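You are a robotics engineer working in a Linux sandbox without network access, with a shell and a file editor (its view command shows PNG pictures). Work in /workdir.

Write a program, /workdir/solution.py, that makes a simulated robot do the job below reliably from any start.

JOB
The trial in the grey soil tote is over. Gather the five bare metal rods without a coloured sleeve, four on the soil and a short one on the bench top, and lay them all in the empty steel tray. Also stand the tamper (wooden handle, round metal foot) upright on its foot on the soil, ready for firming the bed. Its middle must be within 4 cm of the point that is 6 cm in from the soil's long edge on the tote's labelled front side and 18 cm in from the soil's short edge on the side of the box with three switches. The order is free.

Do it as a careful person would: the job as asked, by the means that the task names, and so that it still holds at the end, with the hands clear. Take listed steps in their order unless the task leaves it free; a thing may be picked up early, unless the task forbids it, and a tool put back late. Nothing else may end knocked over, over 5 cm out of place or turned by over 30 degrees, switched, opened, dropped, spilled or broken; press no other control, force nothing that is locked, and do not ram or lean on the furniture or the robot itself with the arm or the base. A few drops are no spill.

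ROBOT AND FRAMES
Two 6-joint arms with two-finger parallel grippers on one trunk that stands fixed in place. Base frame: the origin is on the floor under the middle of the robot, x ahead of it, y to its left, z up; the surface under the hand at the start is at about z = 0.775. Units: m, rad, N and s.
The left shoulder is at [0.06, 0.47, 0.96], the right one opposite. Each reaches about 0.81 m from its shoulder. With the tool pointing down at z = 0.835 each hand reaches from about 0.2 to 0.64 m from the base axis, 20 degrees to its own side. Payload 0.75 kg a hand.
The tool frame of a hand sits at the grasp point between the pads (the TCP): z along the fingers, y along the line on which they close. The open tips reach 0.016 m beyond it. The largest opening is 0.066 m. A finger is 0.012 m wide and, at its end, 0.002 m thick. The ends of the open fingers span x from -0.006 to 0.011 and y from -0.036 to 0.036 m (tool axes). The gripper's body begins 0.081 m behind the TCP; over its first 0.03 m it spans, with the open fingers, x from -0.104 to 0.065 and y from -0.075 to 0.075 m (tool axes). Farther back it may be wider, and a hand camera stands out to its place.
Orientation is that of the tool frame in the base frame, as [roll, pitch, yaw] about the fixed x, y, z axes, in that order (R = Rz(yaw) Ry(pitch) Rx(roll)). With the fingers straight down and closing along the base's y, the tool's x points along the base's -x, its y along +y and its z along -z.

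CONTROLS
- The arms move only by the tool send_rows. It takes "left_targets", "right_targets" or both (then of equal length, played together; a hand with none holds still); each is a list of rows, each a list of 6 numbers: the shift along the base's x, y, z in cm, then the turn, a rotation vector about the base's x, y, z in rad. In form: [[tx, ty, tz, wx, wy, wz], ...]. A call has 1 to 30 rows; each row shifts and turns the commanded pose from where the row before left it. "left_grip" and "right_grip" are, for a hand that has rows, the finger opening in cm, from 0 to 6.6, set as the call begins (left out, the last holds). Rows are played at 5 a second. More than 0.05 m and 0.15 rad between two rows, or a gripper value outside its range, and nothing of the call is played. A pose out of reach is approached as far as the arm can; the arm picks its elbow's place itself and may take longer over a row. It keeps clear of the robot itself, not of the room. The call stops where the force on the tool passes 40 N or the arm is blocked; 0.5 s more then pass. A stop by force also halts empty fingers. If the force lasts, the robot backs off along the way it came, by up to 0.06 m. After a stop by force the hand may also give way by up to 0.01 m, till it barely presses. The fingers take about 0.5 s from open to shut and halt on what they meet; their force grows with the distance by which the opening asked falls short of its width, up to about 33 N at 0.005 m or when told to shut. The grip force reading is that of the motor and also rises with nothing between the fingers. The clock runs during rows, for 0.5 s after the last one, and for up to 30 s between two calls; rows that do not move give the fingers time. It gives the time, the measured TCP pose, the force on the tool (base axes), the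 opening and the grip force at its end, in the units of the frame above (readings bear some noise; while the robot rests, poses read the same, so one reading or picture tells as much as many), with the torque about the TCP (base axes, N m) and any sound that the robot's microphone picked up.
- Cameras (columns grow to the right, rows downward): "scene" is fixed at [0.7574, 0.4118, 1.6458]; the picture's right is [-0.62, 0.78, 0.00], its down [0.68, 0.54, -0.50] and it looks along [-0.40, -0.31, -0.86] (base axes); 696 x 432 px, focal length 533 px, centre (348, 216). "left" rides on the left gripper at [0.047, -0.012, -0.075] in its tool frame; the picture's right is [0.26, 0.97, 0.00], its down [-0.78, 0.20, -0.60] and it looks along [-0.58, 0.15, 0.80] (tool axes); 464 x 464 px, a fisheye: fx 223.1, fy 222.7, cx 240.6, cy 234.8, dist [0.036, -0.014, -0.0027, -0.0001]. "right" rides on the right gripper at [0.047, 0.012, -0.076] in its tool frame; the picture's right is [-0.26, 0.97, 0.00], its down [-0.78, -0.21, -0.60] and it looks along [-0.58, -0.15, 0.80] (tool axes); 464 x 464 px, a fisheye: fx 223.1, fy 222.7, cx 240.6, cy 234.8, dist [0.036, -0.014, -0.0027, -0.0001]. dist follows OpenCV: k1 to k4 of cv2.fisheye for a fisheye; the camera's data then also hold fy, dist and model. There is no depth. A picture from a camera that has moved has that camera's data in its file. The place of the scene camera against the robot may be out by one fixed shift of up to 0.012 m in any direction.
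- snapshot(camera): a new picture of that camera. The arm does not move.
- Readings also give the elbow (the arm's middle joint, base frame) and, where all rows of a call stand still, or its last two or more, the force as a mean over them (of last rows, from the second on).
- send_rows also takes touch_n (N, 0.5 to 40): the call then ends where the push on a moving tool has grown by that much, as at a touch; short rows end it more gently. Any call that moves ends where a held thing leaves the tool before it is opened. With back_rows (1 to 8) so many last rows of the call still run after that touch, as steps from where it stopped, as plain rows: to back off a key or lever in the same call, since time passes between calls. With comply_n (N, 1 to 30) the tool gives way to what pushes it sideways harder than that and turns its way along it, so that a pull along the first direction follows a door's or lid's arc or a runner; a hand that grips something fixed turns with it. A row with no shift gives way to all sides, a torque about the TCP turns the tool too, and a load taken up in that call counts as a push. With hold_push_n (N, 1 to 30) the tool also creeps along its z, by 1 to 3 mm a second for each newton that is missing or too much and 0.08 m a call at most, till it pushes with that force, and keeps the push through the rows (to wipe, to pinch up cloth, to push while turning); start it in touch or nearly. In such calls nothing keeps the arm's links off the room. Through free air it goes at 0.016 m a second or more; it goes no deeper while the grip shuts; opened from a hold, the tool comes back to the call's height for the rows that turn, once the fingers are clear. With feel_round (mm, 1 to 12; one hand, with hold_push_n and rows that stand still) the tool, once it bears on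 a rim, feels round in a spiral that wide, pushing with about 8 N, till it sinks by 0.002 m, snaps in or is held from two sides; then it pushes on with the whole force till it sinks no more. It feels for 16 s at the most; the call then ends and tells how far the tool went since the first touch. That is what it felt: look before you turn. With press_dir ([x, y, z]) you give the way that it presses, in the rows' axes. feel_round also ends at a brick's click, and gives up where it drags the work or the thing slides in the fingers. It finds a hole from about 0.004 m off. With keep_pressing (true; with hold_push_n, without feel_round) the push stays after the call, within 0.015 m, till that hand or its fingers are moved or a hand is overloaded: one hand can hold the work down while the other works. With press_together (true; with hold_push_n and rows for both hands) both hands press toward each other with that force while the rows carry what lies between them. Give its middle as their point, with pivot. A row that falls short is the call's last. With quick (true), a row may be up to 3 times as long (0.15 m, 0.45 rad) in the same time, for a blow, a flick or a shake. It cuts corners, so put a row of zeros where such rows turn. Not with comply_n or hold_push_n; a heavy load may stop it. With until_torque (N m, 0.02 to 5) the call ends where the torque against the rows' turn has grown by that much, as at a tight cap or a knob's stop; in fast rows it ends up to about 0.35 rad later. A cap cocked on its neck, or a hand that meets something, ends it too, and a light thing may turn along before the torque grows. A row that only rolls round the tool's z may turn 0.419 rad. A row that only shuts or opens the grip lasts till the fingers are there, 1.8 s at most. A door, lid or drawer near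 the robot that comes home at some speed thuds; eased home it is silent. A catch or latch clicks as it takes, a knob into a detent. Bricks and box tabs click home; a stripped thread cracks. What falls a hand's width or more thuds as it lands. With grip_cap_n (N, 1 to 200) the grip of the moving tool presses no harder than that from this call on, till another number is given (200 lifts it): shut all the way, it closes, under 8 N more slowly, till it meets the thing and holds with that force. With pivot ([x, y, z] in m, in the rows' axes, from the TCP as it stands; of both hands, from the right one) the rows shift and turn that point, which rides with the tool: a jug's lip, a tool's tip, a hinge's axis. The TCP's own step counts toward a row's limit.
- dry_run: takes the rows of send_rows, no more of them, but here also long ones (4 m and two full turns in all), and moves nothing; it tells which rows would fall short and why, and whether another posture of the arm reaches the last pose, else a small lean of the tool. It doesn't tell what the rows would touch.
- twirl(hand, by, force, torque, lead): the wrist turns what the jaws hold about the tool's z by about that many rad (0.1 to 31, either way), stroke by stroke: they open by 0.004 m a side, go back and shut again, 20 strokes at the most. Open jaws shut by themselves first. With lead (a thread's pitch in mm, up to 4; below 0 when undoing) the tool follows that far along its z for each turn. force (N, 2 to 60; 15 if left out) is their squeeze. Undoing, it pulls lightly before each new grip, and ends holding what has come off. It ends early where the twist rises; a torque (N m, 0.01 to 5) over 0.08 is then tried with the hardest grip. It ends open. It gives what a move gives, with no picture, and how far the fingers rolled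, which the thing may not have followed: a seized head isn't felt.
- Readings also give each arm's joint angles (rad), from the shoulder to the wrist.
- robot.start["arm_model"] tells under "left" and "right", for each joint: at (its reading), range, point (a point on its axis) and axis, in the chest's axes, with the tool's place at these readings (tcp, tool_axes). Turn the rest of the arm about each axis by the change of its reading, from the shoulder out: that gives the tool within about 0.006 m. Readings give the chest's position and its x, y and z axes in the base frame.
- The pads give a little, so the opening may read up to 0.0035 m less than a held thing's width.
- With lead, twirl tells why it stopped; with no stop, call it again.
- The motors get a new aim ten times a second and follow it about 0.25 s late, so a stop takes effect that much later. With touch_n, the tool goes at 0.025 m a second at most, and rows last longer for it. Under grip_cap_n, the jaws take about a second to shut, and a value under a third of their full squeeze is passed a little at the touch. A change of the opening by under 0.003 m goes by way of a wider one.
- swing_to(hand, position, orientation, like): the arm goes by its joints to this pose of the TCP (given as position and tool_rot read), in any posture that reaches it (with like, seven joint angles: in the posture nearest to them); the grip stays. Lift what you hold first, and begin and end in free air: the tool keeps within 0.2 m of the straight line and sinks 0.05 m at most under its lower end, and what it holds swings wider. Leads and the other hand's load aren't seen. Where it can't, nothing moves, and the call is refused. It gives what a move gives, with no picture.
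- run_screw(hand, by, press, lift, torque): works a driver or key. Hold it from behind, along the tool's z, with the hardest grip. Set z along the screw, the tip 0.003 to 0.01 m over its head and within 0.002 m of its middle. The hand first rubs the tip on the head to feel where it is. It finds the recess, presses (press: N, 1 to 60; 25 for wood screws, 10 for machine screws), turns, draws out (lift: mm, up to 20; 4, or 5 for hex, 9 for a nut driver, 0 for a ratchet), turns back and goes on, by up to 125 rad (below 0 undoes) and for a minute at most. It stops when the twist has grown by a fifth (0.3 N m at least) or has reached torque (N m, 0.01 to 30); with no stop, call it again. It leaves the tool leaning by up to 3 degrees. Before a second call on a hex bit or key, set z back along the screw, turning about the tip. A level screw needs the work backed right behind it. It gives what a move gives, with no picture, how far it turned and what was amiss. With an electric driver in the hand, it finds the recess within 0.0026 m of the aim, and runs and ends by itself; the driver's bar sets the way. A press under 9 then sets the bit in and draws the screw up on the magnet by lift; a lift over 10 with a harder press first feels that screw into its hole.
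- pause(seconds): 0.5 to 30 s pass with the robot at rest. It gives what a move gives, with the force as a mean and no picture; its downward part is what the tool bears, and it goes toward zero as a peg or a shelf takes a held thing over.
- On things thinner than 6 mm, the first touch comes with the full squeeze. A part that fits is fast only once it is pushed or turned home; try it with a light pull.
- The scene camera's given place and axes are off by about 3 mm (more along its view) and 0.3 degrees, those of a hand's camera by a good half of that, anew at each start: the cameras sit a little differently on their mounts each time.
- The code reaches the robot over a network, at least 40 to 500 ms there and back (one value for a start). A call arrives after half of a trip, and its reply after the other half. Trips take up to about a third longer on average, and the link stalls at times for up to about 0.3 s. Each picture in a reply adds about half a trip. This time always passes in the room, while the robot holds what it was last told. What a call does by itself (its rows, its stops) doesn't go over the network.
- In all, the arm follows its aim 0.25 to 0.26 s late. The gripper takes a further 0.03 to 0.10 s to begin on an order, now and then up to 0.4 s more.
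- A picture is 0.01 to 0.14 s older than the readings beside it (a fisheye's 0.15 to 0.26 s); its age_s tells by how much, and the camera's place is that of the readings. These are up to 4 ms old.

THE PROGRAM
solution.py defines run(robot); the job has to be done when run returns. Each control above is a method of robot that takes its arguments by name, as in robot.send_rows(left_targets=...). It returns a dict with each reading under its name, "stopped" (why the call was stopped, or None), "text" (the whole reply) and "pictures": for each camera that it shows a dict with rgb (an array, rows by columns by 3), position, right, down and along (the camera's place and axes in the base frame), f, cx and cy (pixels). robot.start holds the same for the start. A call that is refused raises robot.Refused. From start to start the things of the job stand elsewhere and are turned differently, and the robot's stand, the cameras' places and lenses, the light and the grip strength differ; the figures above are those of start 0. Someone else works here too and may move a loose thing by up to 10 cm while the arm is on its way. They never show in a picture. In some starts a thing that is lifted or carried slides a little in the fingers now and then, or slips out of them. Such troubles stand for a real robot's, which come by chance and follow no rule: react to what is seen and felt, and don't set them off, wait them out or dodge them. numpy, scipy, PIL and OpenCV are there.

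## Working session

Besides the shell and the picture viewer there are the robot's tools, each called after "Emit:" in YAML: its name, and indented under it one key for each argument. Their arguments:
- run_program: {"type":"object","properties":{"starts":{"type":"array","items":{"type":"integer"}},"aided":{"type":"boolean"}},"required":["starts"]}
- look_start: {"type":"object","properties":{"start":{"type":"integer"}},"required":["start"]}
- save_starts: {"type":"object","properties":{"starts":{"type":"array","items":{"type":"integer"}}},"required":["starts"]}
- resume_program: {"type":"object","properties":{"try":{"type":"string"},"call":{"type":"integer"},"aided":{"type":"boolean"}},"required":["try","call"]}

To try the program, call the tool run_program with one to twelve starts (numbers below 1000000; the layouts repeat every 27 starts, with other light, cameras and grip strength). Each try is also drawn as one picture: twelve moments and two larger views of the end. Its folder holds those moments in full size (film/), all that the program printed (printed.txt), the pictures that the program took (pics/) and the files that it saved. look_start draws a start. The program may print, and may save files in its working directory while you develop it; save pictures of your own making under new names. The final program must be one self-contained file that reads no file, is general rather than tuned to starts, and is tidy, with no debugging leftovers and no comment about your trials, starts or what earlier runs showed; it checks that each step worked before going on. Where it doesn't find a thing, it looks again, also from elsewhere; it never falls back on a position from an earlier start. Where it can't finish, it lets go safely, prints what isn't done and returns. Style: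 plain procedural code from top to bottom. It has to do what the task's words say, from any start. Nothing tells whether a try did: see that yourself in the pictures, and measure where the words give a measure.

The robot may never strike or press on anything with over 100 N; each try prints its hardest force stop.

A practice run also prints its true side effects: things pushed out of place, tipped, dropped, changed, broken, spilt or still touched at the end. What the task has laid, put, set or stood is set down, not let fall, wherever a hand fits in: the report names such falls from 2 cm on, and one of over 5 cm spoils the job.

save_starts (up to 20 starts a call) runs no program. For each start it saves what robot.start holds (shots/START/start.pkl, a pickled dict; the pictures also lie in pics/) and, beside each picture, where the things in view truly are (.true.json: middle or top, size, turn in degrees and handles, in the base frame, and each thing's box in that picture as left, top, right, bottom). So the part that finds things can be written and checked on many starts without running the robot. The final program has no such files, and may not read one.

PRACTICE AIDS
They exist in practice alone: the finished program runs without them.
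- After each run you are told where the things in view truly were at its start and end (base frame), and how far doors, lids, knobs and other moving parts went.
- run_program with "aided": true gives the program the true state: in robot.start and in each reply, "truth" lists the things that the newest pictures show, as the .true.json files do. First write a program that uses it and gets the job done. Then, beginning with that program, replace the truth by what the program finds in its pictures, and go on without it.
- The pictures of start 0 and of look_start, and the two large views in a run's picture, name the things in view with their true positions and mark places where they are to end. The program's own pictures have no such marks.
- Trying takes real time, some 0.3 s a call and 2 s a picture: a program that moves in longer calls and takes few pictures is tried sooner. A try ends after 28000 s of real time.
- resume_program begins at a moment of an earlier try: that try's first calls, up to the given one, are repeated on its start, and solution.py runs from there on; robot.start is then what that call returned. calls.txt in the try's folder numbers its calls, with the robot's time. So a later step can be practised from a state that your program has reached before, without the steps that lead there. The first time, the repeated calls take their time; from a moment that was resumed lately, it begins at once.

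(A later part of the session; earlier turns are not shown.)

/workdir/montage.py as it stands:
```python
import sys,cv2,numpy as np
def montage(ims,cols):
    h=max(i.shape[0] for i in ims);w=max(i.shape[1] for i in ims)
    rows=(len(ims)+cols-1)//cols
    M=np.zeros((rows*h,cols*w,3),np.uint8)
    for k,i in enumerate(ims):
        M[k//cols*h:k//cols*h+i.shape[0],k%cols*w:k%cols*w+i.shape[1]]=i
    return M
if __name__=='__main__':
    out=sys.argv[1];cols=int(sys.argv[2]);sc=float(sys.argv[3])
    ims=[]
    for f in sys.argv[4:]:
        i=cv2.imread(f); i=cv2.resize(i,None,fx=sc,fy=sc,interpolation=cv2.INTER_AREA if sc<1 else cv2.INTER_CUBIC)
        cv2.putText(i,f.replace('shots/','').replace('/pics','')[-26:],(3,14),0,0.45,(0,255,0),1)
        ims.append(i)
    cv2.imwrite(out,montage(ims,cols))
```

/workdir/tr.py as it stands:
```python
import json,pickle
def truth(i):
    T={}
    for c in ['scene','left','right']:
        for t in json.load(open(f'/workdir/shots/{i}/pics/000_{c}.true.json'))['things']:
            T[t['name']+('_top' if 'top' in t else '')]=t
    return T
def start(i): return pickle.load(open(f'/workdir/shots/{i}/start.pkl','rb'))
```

View /workdir/v/a.png

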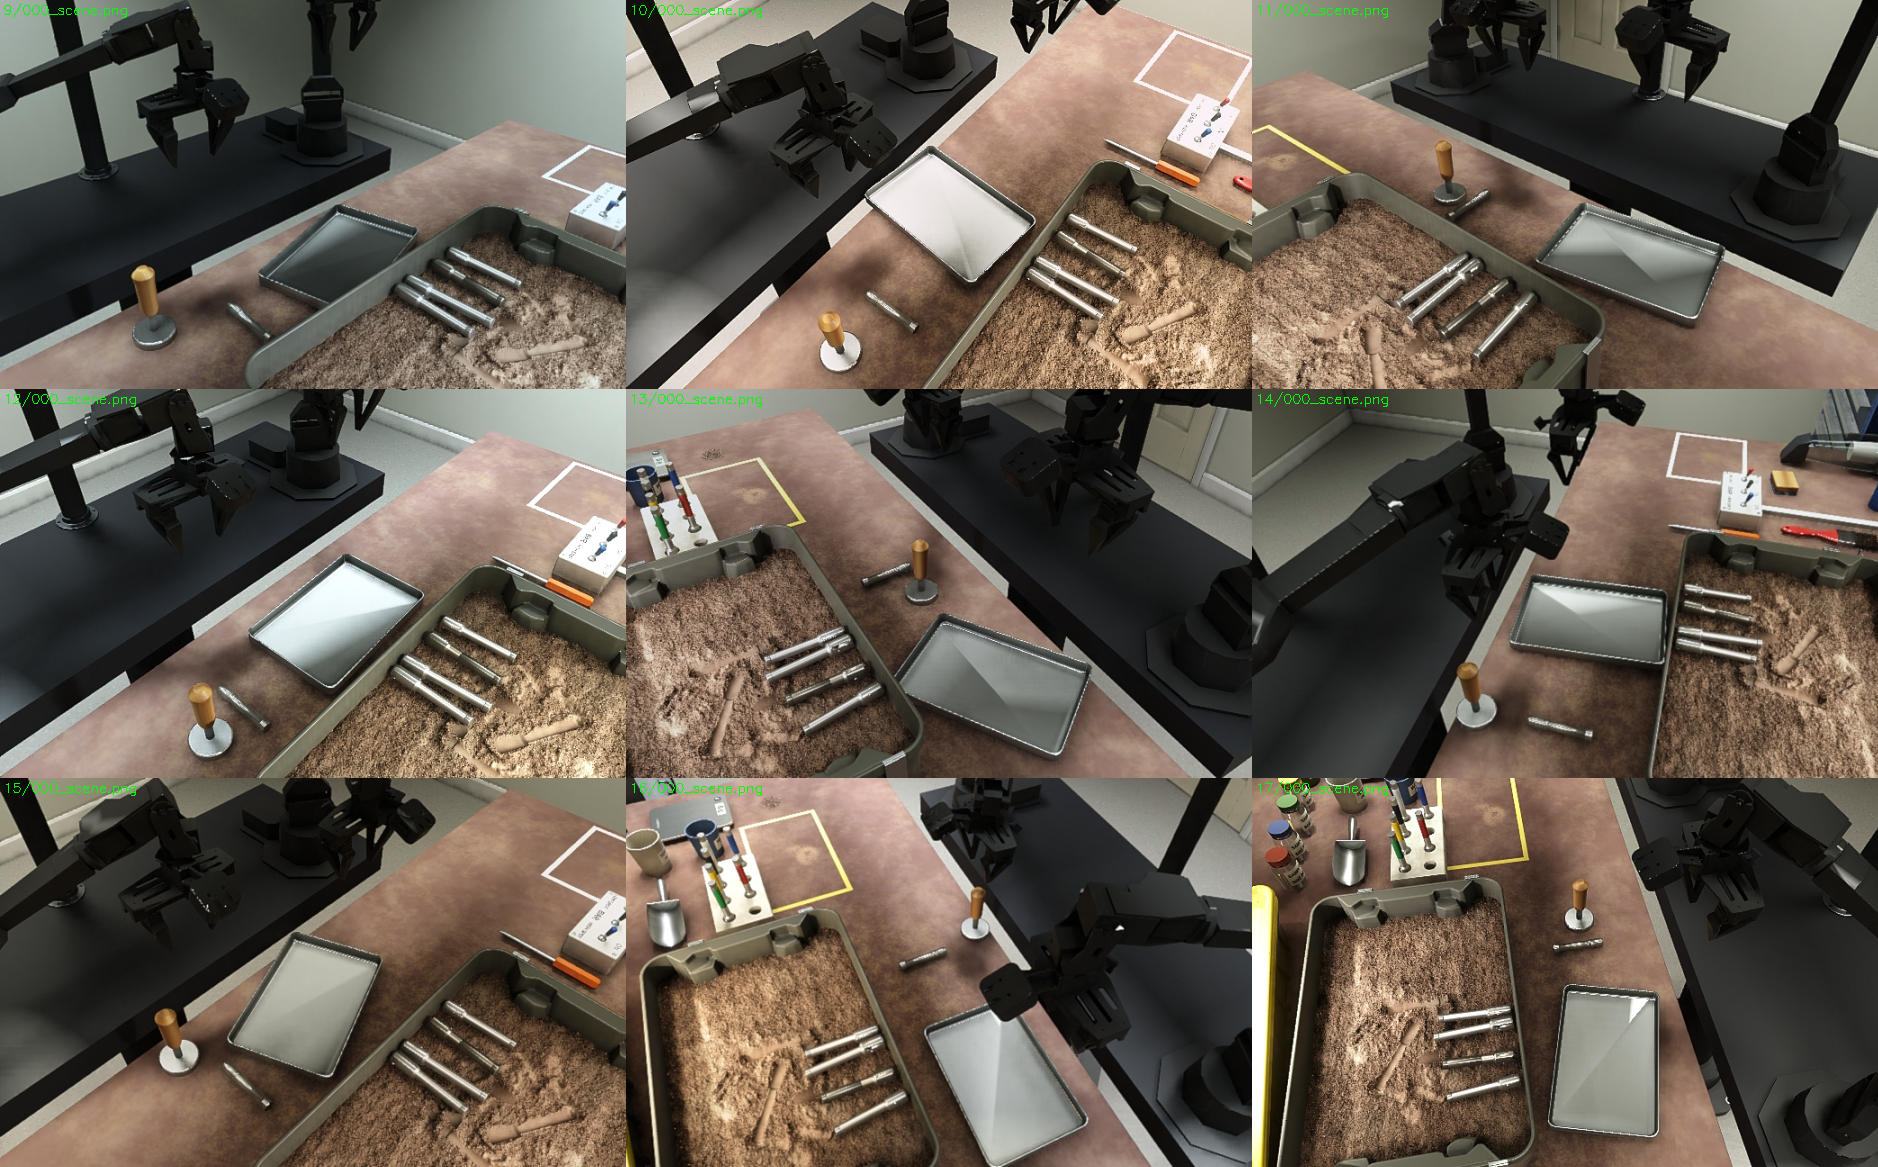

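View /workdir/v/b.png

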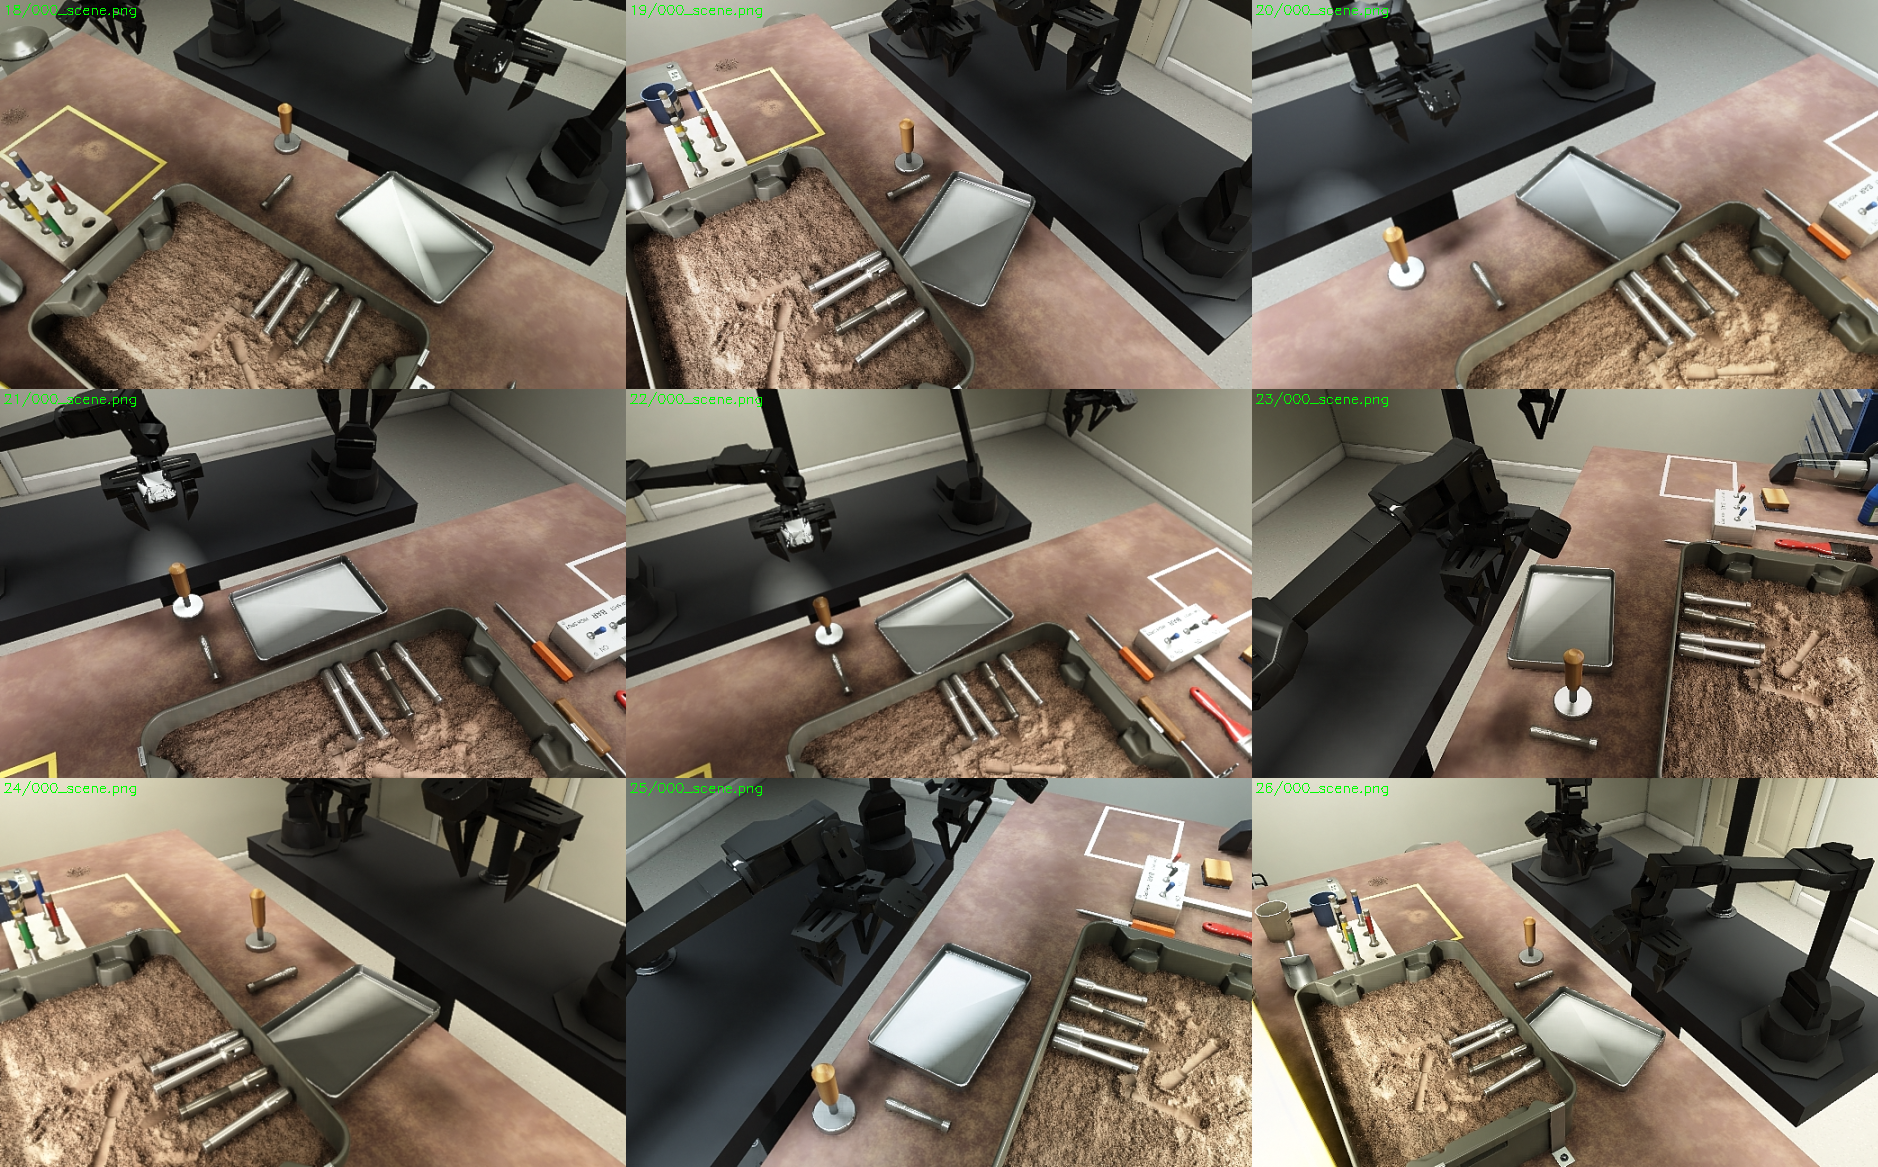

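View /workdir/v/c.png

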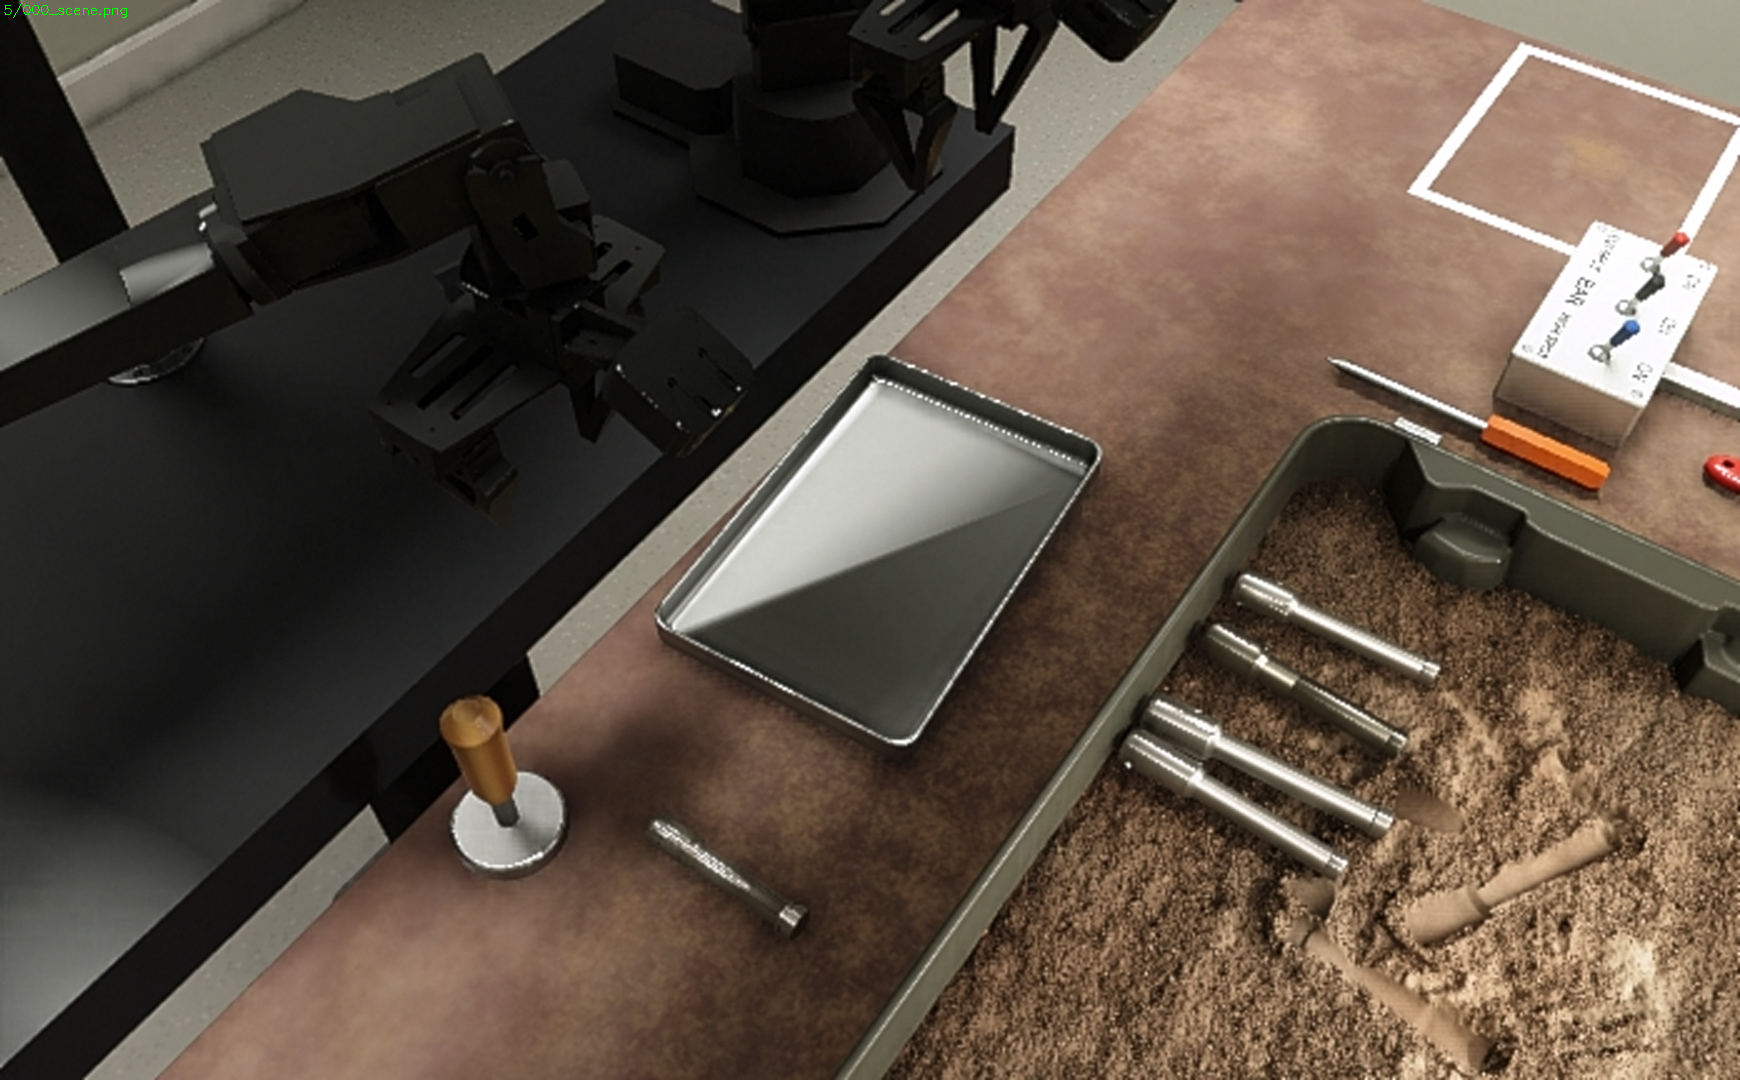

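```bash
cd /workdir && cat > geo.py <<'E'
import numpy as np, cv2
def axes(c): return np.array([c['right'],c['down'],c['along']],float)
def project(c,P):
    Q=(np.asarray(P,float)-np.asarray(c['position']))@axes(c).T
    if c.get('model')=='fisheye':
        r=np.hypot(Q[...,0],Q[...,1])+1e-12
        t=np.arctan2(r,Q[...,2]);k=c['dist'];t2=t*t
        d=t*(1+t2*(k[0]+t2*(k[1]+t2*(k[2]+t2*k[3]))))/r
        return np.stack([c['cx']+c['f']*Q[...,0]*d,c['cy']+c['fy']*Q[...,1]*d],-1)
    return np.stack([c['cx']+c['f']*Q[...,0]/Q[...,2],c['cy']+c['f']*Q[...,1]/Q[...,2]],-1)
def ortho(c,x0,x1,y0,y1,z,res,off=(0,0)):
    # rows: x down, cols: y right
    X,Y=np.meshgrid(np.arange(x0,x1,res)+off[0],np.arange(y0,y1,res)+off[1],indexing='ij')
    uv=project(c,np.stack([X,Y,np.full_like(X,z)],-1)).astype(np.float32)
    return cv2.remap(c['rgb'],uv[...,0],uv[...,1],cv2.INTER_CUBIC)
E
python3 - <<'E'
from tr import *;from geo import *;from montage import montage
ims=[]
for z in [0.85,0.89,0.90,0.91]:
    acc=[]
    for i in range(40):
        T=truth(i);s=start(i);p=T['near soil patch_top']['top']
        o=ortho(s['pictures']['scene'],0.45,1.0,-0.3,0.5,z,0.001,(p[0]-0.605,p[1]-0.21)).astype(np.float32)
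        o[o.sum(2)==0]=np.nan
        acc.append(o)
    m=np.nan_to_num(np.nanmean(acc,0)).astype(np.uint8)
    for x in np.arange(0.5,1.0,0.1):
        cv2.line(m,(0,int(round((x-0.45)*1000))),(15,int(round((x-0.45)*1000))),(0,255,0));cv2.putText(m,'%.1f'%x,(16,int((x-0.45)*1000)+4),0,0.4,(0,255,0))
    for y in np.arange(-0.2,0.5,0.1):
        cv2.line(m,(int(round((y+0.3)*1000)),0),(int(round((y+0.3)*1000)),15),(0,255,0));cv2.putText(m,'%.1f'%y,(int((y+0.3)*1000)-10,28),0,0.4,(0,255,0))
    ims.append(m[...,::-1])
cv2.imwrite('v/a.png',montage(ims,2))
E
```

```text
(no output)
```

View /workdir/v/a.png

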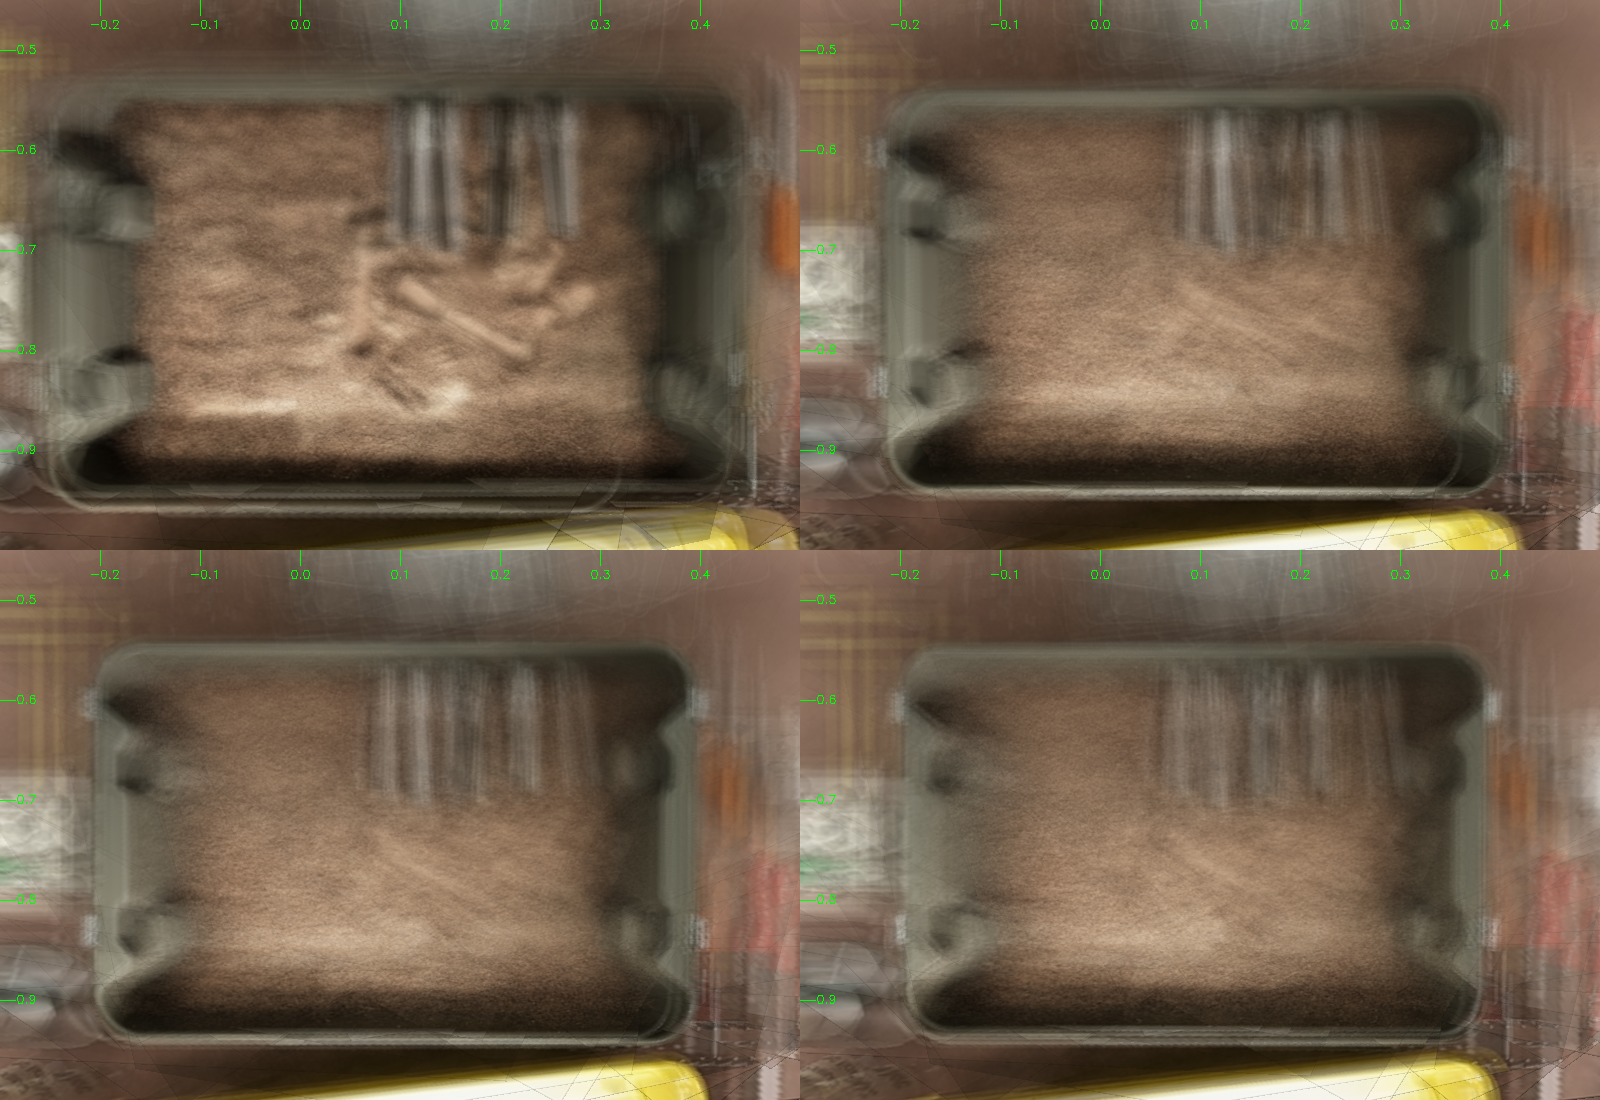

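```bash
cd /workdir && cat > solution.py <<'E'
import numpy as np, pickle, time
from scipy.spatial.transform import Rotation as Rot

def tool(yaw, pitch, roll=0.0):
    return Rot.from_euler('z', yaw).as_matrix() @ Rot.from_euler('x', roll).as_matrix() @ Rot.from_euler('y', -pitch).as_matrix() @ np.diag([-1., 1, -1])

def run(robot):
    s = robot.start
    print([k for k in s], dir(robot))
    log = []
    cmd = {h: (np.array(s[h + '_position']), Rot.from_euler('xyz', s[h + '_tool_rot']).as_matrix()) for h in ('left', 'right')}
    def go(h, p, R, grip=None, step=0.03, **kw):
        p0, R0 = cmd[h]
        d = np.array(p) - p0; w = Rot.from_matrix(R @ R0.T).as_rotvec()
        n = int(max(1, np.ceil(np.linalg.norm(d) / step), np.ceil(np.linalg.norm(w) / 0.12)))
        rows = [list(d * 100 / n) + list(w / n)] * n
        a = {h + '_targets': rows}
        if grip is not None: a[h + '_grip'] = grip
        r = robot.send_rows(**a, **kw)
        cmd[h] = (np.array(p), R)
        Rm = Rot.from_euler('xyz', r[h + '_tool_rot']).as_matrix()
        print('t %.1f' % r['time'], h, 'cmd', np.round(p, 3), 'err mm', np.round((np.array(r[h + '_position']) - p) * 1000, 1), 'deg', np.round(np.degrees(Rot.from_matrix(Rm @ R.T).as_rotvec()), 1), 'F', r[h + '_contact_force'], r['stopped'], list(r.get('pictures', {})), r[h+'_joint angles'])
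        return r
    def snap(c):
        r = robot.snapshot(camera=c); log.append(r); return r
    r = go('right', [0.25, -0.35, 1.1], tool(0, 0))
    print(r['text'])
    r = snap('scene'); print(r['text']); print(list(r))
    r = go('left', [0.55, 0.2, 1.05], tool(0, 0.2))
    snap('left')
    print(robot.dry_run(left_targets=[[12, -5, -19, 0, 0, 0]]))
    r = go('left', [0.60, 0.255, 0.97], tool(0, 0.2))
    snap('left')
    r = go('left', [0.61, 0.255, 0.92], tool(0, 0.2), grip=4)
    snap('left'); snap('scene')
    r = go('left', [0.61, 0.14, 0.92], tool(0, 0.45), grip=3)
    snap('left'); snap('scene')
    r = go('left', [0.55, 0.14, 1.0], tool(0, 0.3), grip=6.6)
    r = go('left', [0.35, 0.157, 0.95], tool(0, 0.0))
    snap('left')
    r = go('left', [0.35, 0.157, 0.87], tool(0.35, 0.3))
    snap('left'); snap('scene')
    r = go('left', [0.39, -0.03, 0.90], tool(0, 0.3, -0.3))
    snap('left'); snap('scene')
    pickle.dump(log, open('log.pkl', 'wb'))
E
```

```text
(no output)
```

Emit:
run_program:
  starts: [0]
  aided: true

```text
start 0: the program ran to its end; ended at 17 s after 22 calls; force stops 0; side effects: none; picture: runs/003_start0/film.png
truly, at the start (base frame, m): top metal rod middle [0.622, 0.256, 0.856], turned -87.0 degrees; steel tray top [0.35, 0.157, 0.778], turned -70.0 degrees; thick metal rod middle [0.625, 0.201, 0.857], turned -92.0 degrees; long metal rod middle [0.63, 0.14, 0.858], turned -86.0 degrees; bottom metal rod middle [0.626, 0.108, 0.857], turned -91.0 degrees; short metal rod middle [0.394, -0.067, 0.785], turned -90.0 degrees; soil tamper middle [0.266, -0.117, 0.842], turned 110.0 degrees; near soil patch top [0.605, 0.21, 0.848], turned -90.0 degrees; steel tray middle [0.35, 0.157, 0.787],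 turned -70.0 degrees
truly, at the end (base frame, m): top metal rod middle [0.622, 0.256, 0.856], turned -87.0 degrees; steel tray top [0.35, 0.157, 0.778], turned -70.0 degrees; thick metal rod middle [0.625, 0.201, 0.857], turned -92.0 degrees; long metal rod middle [0.63, 0.14, 0.858], turned -86.0 degrees; bottom metal rod middle [0.626, 0.108, 0.857], turned -91.0 degrees; short metal rod middle [0.394, -0.067, 0.785], turned -90.0 degrees; soil tamper middle [0.266, -0.117, 0.842], turned 110.0 degrees; near soil patch top [0.605, 0.21, 0.848], turned -90.0 degrees; steel tray middle [0.35, 0.157, 0.787], turned -70.0 degrees
truly, parts that move: high spot switch turns from -18 (shut) to 18 (open) degrees: 18 at the start, 18 to 18 on the way, 18 at the end; light bar switch turns from -18 (shut) to 18 (open) degrees: 18 at the start, 18 to 18 on the way, 18 at the end
r posture reaches the last pose from here)', 'truth': [{'name': 'top metal rod', 'centre': [0.622, 0.256, 0.856], 'size': [0.023, 0.023, 0.128], 'yaw': -87.0, 'tilt': 87, 'foot_top_z': [0.838, 0.874]}, {'name': 'steel tray', 'top': [0.35, 0.157, 0.778], 'size': [0.28, 0.18], 'yaw': -70.0}, {'name': 'thick metal rod', 'centre': [0.625, 0.201, 0.857], 'size': [0.025, 0.025, 0.129], 'yaw': -92.0, 'tilt': 89, 'foot_top_z': [0.841, 0.874]}, {'name': 'long metal rod', 'centre': [0.63, 0.14, 0.858], 'size': [0.026, 0.026, 0.146], 'yaw': -86.0, 'tilt': 90, 'foot_top_z': [0.844, 0.872]}, {'name': 'bottom metal rod', 'centre': [0.626, 0.108, 0.857], 'size': [0.022, 0.022, 0.136], 'yaw': -91.0, 'tilt': 90, 'foot_top_z': [0.845, 0.869]}, {'name': 'short metal rod', 'centre': [0.394, -0.067, 0.785], 'size': [0.02, 0.02, 0.112], 'yaw': -90.0, 'tilt': 90, 'foot_top_z': [0.774, 0.795]}, {'name': 'soil tamper',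 'centre': [0.266, -0.117, 0.842], 'size': [0.07, 0.07, 0.135], 'yaw': 110.0, 'tilt': 0, 'foot_top_z': [0.775, 0.91]}, {'name': 'near soil patch', 'top': [0.605, 0.21, 0.848], 'size': [0.2, 0.07], 'yaw': -90.0}, {'name': 'steel tray', 'centre': [0.35, 0.157, 0.787], 'size': [0.3, 0.2, 0.025], 'yaw': -70.0, 'tilt': 0, 'foot_top_z': [0.775, 0.8]}, {'name': 'soil probe', 'centre': [0.61, 0.55, 0.785], 'size': [0.22, 0.024, 0.021], 'yaw': 0.0, 'tilt': 0, 'foot_top_z': [0.775, 0.796]}], 'pictures': {}}
t 7.0 left cmd [0.6   0.255 0.97 ] err mm [-3.3  0.5 -0.6] deg [-0.5  0.5 -0.2] F [8.1, -3.3, 6.9] None [] [0.403, 0.721, 0.0, 0.785, -0.066, 1.456, 0.401]
t 8.1 left cmd [0.61  0.255 0.92 ] err mm [-2.2  0.5  3.6] deg [-0.6  0.1 -0.4] F [4.9, -2.0, 6.4] None [] [0.396, 0.768, 0.0, 0.852, -0.066, 1.335, 0.4]
t 9.8 left cmd [0.61 0.14 0.92] err mm [-6.4  4.6 -1.8] deg [-0.   1.  -0.3] F [-22.0, 17.1, -1.6] None [] [0.614, 0.843, 0.0, 0.78, -0.264, 1.169, 0.668]
t 11.4 left cmd [0.55 0.14 1.  ] err mm [ -0.4   2.8 -27.2] deg [ 1.4  1.9 -0.2] F [2.6, -0.6, -7.2] None [] [0.649, 0.761, 0.0, 0.71, -0.178, 1.471, 0.642]
t 13.4 left cmd [0.35  0.157 0.95 ] err mm [-1.   2.2 -9.3] deg [ 1.1  1.  -0.1] F [11.9, -14.9, 1.5] None [] [0.822, 0.291, 0.0, 1.583, 0.0, 1.293, 0.82]
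t 15.1 left cmd [0.35  0.157 0.87 ] err mm [-1.4  3.   5.8] deg [-0.4 -0.4 -0.3] F [2.3, -2.9, 6.9] None [] [0.956, 0.312, 0.0, 1.824, -0.36, 0.946, 1.504]
t 17.2 left cmd [ 0.39 -0.03  0.9 ] err mm [-2.5  8.7 -2.3] deg [0.4 0.2 0.3] F [-11.3, 18.4, -0.8] None [] [1.019, 0.632, 0.0, 1.229, -0.138, 0.885, 1.134]
```

```bash
cd /workdir && ls -R runs/003_start0 | head -70; cut -c1-700 runs/003_start0/printed.txt | head -70; cat runs/003_start0/calls.txt | cut -c1-150; python3 montage.py v/a.png 4 1 runs/003_start0/pics/*left.png
```

```text
runs/003_start0:
calls.txt
film
film.png
log.pkl
pics
printed.txt
solution.py

runs/003_start0/film:
00_0s.png
01_3s.png
02_3s.png
03_8s.png
04_8s.png
05_10s.png
06_10s.png
07_15s.png
08_15s.png
09_17s.png
10_17s.png
11_17s.png

runs/003_start0/pics:
000_left.json
000_left.png
000_right.json
000_right.png
000_scene.json
000_scene.png
002_scene.json
002_scene.png
004_left.json
004_left.png
007_left.json
007_left.png
010_left.json
010_left.png
011_scene.json
011_scene.png
013_left.json
013_left.png
014_scene.json
014_scene.png
017_left.json
017_left.png
020_left.json
020_left.png
021_scene.json
021_scene.png
023_left.json
023_left.png
024_scene.json
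024_scene.png
['stopped', 'text', 'time', 'left_position', 'left_tool_rot', 'left_contact_force', 'left_moment', 'left_finger_gap', 'left_gripper_force', 'left_joint angles', 'left_elbow', 'right_position', 'right_tool_rot', 'right_contact_force', 'right_moment', 'right_finger_gap', 'right_gripper_force', 'right_joint angles', 'right_elbow', 'chest position', 'chest axes', 'truth', 'pictures', 'arm_model'] ['Refused', '__class__', '__delattr__', '__dict__', '__dir__', '__doc__', '__eq__', '__firstlineno__', '__format__', '__ge__', '__getattr__', '__getattribute__', '__getstate__', '__gt__', '__hash__', '__init__', '__init_subclass__', '__le__', '__lt__', '__module__', '__ne__', '__new__', '__reduce__', '_
t 2.8 right cmd [ 0.25 -0.35  1.1 ] err mm [4.1 0.7 8.1] deg [0.5 0.  0. ] F [9.6, 6.8, 6.5] None [] [0.55, -0.421, 0.0, 1.824, 0.007, 1.733, 0.552]
time: 2.8
left_position: [0.2801, 0.2175, 1.1555]
left_tool_rot: [3.135, -0.005, 3.141]
left_contact_force: [-0.3, 0.6, -0.2]
left_moment: [0.15, 0.07, -0.01]
left_finger_gap: 0.0661
left_gripper_force: 0.0
left_joint angles: [0.855, -0.026, 0.0, 1.278, 0.0, 1.899, 0.853]
left_elbow: [0.0946, 0.4292, 1.2596]
right_position: [0.2541, -0.3493, 1.1081]
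right_tool_rot: [3.133, 0.0, 3.142]
right_contact_force: [9.6, 6.8, 6.5]
right_moment: [0.09, -0.33, -0.03]
right_finger_gap: 0.0659
right_gripper_force: 0.0
right_joint angles: [0.55, -0.421, 0.0, 1.824, 0.007, 1.733, 0.552]
right_elbow: [0.0038, -0.5072, 1.2599]
right joints allow a turn about the tool's z of: [2.443, -3.491]
chest position: [0.0002, 0.0001, 0.9602]
chest axes: [[1.0, 0.0, 0.0], [0.0, 1.0, 0.0], [0.0, 0.0, 1.0]]
taken
['stopped', 'text', 'taken', 'truth', 'pictures']
t 5.5 left cmd [0.55 0.2  1.05] err mm [ 0.1  2.2 -2.7] deg [-0.4  0.6 -0.2] F [-25.6, 14.3, -13.0] None [] [0.532, 0.707, 0.0, 0.546, -0.091, 1.721, 0.506]
{'stopped': None, 'text': 'left hand would fall short: row 1 (row 1: the arm is stretched; short by 0.161 m and 0.0 rad; no clear posture reaches the last pose from here)', 'left hand would fall short': 'row 1 (row 1: the arm is stretched; short by 0.161 m and 0.0 rad; no clear posture reaches the last pose from here)', 'truth': [{'name': 'top metal rod', 'centre': [0.622, 0.256, 0.856], 'size': [0.023, 0.023, 0.128], 'yaw': -87.0, 'tilt': 87, 'foot_top_z': [0.838, 0.874]}, {'name': 'steel tray', 'top': [0.35, 0.157, 0.778], 'size': [0.28, 0.18], 'yaw': -70.0}, {'name': 'thick metal rod', 'centre': [0.625, 0.201, 0.857], 'size': [0.025, 0.025, 0.129], 'yaw': -92.0, 'tilt': 89, 'foot_top_z': 
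t 7.0 left cmd [0.6   0.255 0.97 ] err mm [-3.3  0.5 -0.6] deg [-0.5  0.5 -0.2] F [8.1, -3.3, 6.9] None [] [0.403, 0.721, 0.0, 0.785, -0.066, 1.456, 0.401]
t 8.1 left cmd [0.61  0.255 0.92 ] err mm [-2.2  0.5  3.6] deg [-0.6  0.1 -0.4] F [4.9, -2.0, 6.4] None [] [0.396, 0.768, 0.0, 0.852, -0.066, 1.335, 0.4]
t 9.8 left cmd [0.61 0.14 0.92] err mm [-6.4  4.6 -1.8] deg [-0.   1.  -0.3] F [-22.0, 17.1, -1.6] None [] [0.614, 0.843, 0.0, 0.78, -0.264, 1.169, 0.668]
t 11.4 left cmd [0.55 0.14 1.  ] err mm [ -0.4   2.8 -27.2] deg [ 1.4  1.9 -0.2] F [2.6, -0.6, -7.2] None [] [0.649, 0.761, 0.0, 0.71, -0.178, 1.471, 0.642]
t 13.4 left cmd [0.35  0.157 0.95 ] err mm [-1.   2.2 -9.3] deg [ 1.1  1.  -0.1] F [11.9, -14.9, 1.5] None [] [0.822, 0.291, 0.0, 1.583, 0.0, 1.293, 0.82]
t 15.1 left cmd [0.35  0.157 0.87 ] err mm [-1.4  3.   5.8] deg [-0.4 -0.4 -0.3] F [2.3, -2.9, 6.9] None [] [0.956, 0.312, 0.0, 1.824, -0.36, 0.946, 1.504]
t 17.2 left cmd [ 0.39 -0.03  0.9 ] err mm [-2.5  8.7 -2.3] deg [0.4 0.2 0.3] F [-11.3, 18.4, -0.8] None [] [1.019, 0.632, 0.0, 1.229, -0.138, 0.885, 1.134]
1 2.8 s send_rows
2 2.9 s snapshot
3 5.5 s send_rows
4 5.5 s snapshot
5 5.6 s dry_run
6 7.0 s send_rows
7 7.0 s snapshot
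8 8.1 s send_rows
9 8.1 s snapshot
10 8.2 s snapshot
11 9.8 s send_rows
12 9.9 s snapshot
13 10.0 s snapshot
14 11.4 s send_rows
15 13.4 s send_rows
16 13.4 s snapshot
17 15.1 s send_rows
18 15.1 s snapshot
19 15.2 s snapshot
20 17.2 s send_rows
21 17.3 s snapshot
22 17.4 s snapshot
```

View /workdir/v/a.png

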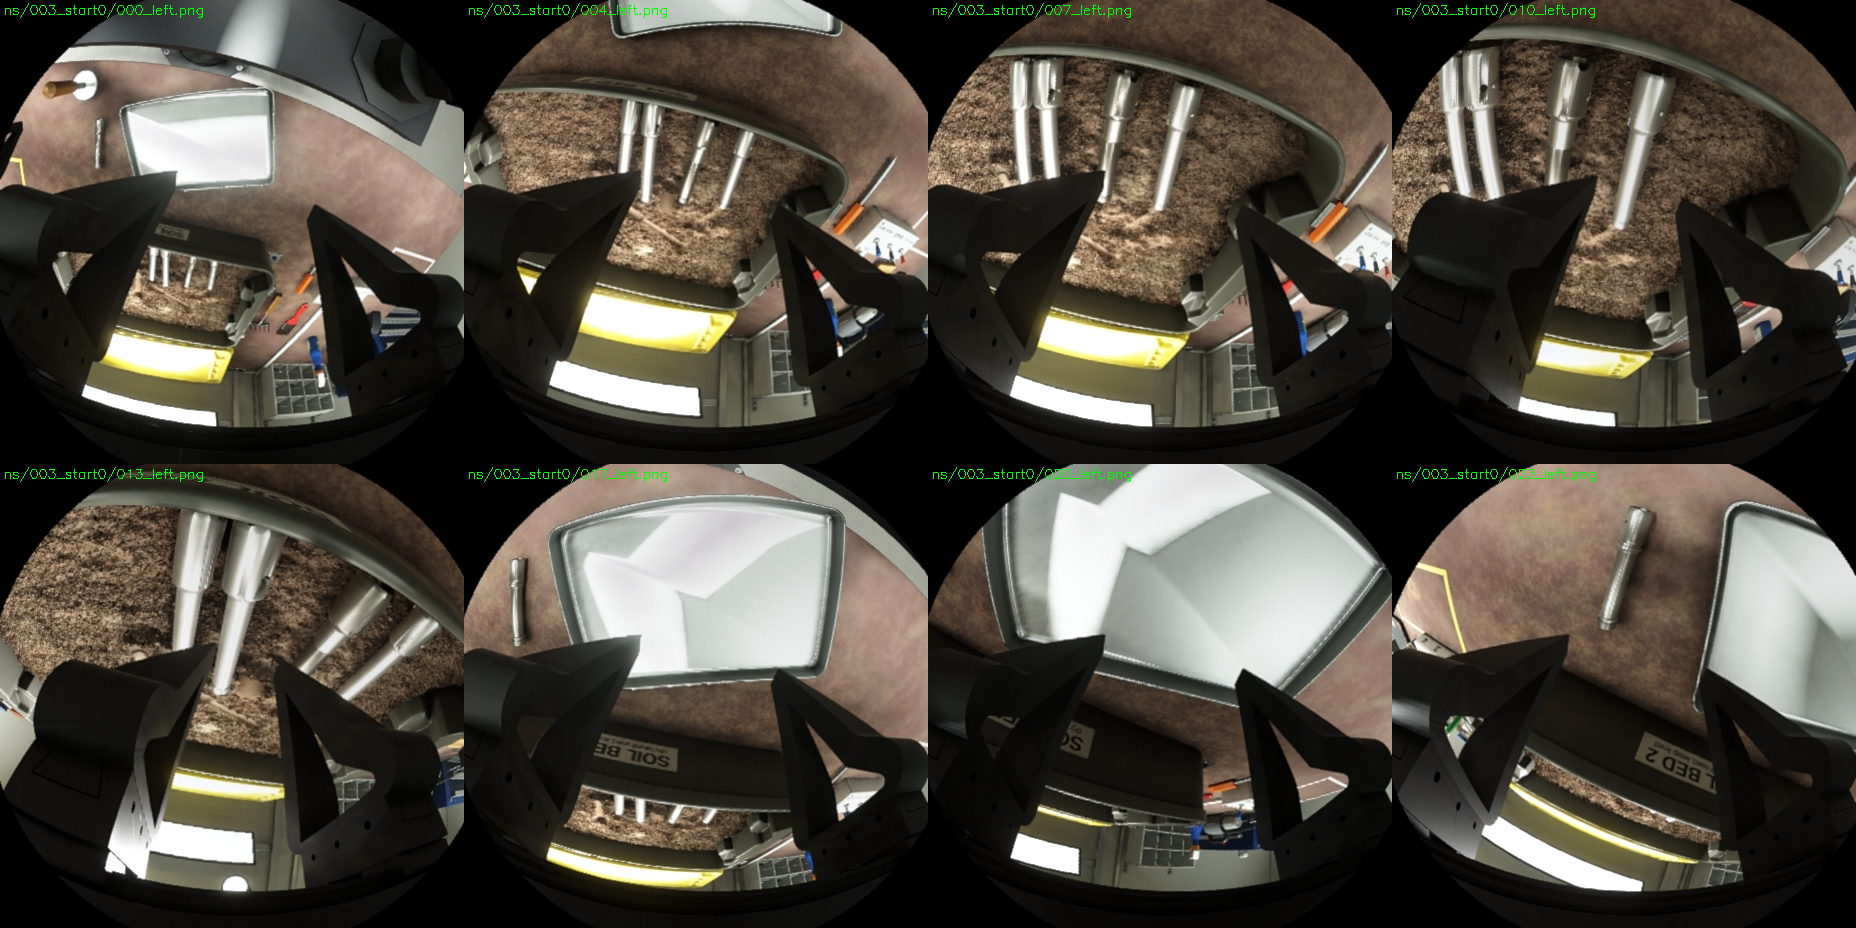

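```bash
cd /workdir && cat > truecam.py <<'E'
import numpy as np
from scipy.optimize import least_squares
from scipy.spatial.transform import Rotation as Rot
from geo import *
def moved(c,x):
    R=Rot.from_rotvec(x[3:]).as_matrix();d=dict(c)
    d['position']=np.asarray(c['position'])+x[:3]
    for k in('right','down','along'): d[k]=R@np.asarray(c[k])
    return d
def corners(t):
    s=np.array(t['size'])/2
    C=np.array([[a,b,c] for a in(-1,1) for b in(-1,1) for c in(-1,1)])*s
    R=Rot.from_euler('z',t['yaw'],degrees=True).as_matrix()
    if 'rod' in t['name'] and t['tilt']>45:
        R=R@Rot.from_euler('x',-t['tilt'],degrees=True).as_matrix()
    return C@R.T+t['centre']
E
python3 - <<'E'
from tr import *;from truecam import *
import json
for i in [0,1,2,3]:
  s=start(i)
  for cam in ['scene','left']:
    c=s['pictures'][cam]
    for t in json.load(open(f'shots/{i}/pics/000_{cam}.true.json'))['things']:
        if 'box' in t:
            uv=project(c,corners(t)); b=np.r_[uv.min(0),uv.max(0)]
            if i<2: print(i,cam,t['name'],t['box'],np.round(np.array(t['box'])-b,1))
E
```

```text
0 scene top metal rod [292, 328, 352, 410] [ 4.1  1.3 -1.5 -0.8]
0 scene thick metal rod [257, 310, 327, 386] [ 2.5  3.  -0.3 -1.1]
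0 scene long metal rod [223, 283, 295, 369] [ 2.7  3.2 -1.4 -1.8]
0 scene bottom metal rod [210, 274, 281, 347] [ 1.8  2.2 -1.6 -3. ]
0 scene short metal rod [246, 158, 292, 203] [ 0.1  1.3 -1.8 -2.3]
0 scene soil tamper [277, 80, 311, 143] [12.9 12.4 -5.5 -5.1]
0 scene steel tray [282, 161, 469, 299] [ 2.3  0.6 -0.2 -3.4]
0 left top metal rod [207, 261, 221, 290] [-3.7 13.  -7.2 -3.7]
0 left thick metal rod [182, 256, 200, 288] [-4.9 11.4 -7.  -2.7]
0 left long metal rod [160, 251, 173, 287] [-3.6 12.8 -4.8 -2.8]
0 left bottom metal rod [148, 248, 160, 281] [-4.8 11.7 -5.7 -3. ]
0 left short metal rod [87, 116, 110, 170] [-8.7 -5.5  1.9 -2.2]
0 left soil tamper [31, 57, 110, 121] [  0.  -12.    5.9  -0.4]
0 left steel tray [108, 88, 278, 196] [-11.4   2.   -0.2  -2.4]
1 scene top metal rod [455, 243, 515, 268] [ 0.7  0.7  0.  -1.6]
1 scene thick metal rod [447, 252, 507, 282] [ 1.9  1.5 -0.4 -2.5]
1 scene long metal rod [431, 266, 504, 296] [ 0.7  2.8 -0.3 -4.5]
1 scene bottom metal rod [425, 273, 492, 305] [ 0.7  2.2 -0.1 -2.8]
1 scene short metal rod [288, 308, 338, 337] [-0.7  1.5 -0.9 -1.8]
1 scene soil tamper [256, 284, 293, 355] [10.4 10.8 -6.6 -4.1]
1 scene steel tray [298, 222, 438, 290] [ 1.7  0.4 -5.4 -8.5]
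1 left top metal rod [219, 265, 233, 296] [ 8.1 18.1  2.2 -2.2]
1 left thick metal rod [192, 259, 211, 293] [ 7.3 15.9  3.7 -2. ]
1 left long metal rod [167, 252, 181, 292] [ 9.4 15.9  6.5 -2.1]
1 left bottom metal rod [153, 248, 166, 286] [ 7.2 14.6  6.2 -1.2]
1 left short metal rod [87, 102, 115, 163] [ 3.3 -3.7 17.5  1.1]
1 left soil tamper [21, 93, 92, 149] [17.1 -4.5 15.  -7.1]
1 left steel tray [166, 58, 316, 221] [-2.2  3.  21.7  3.2]
```

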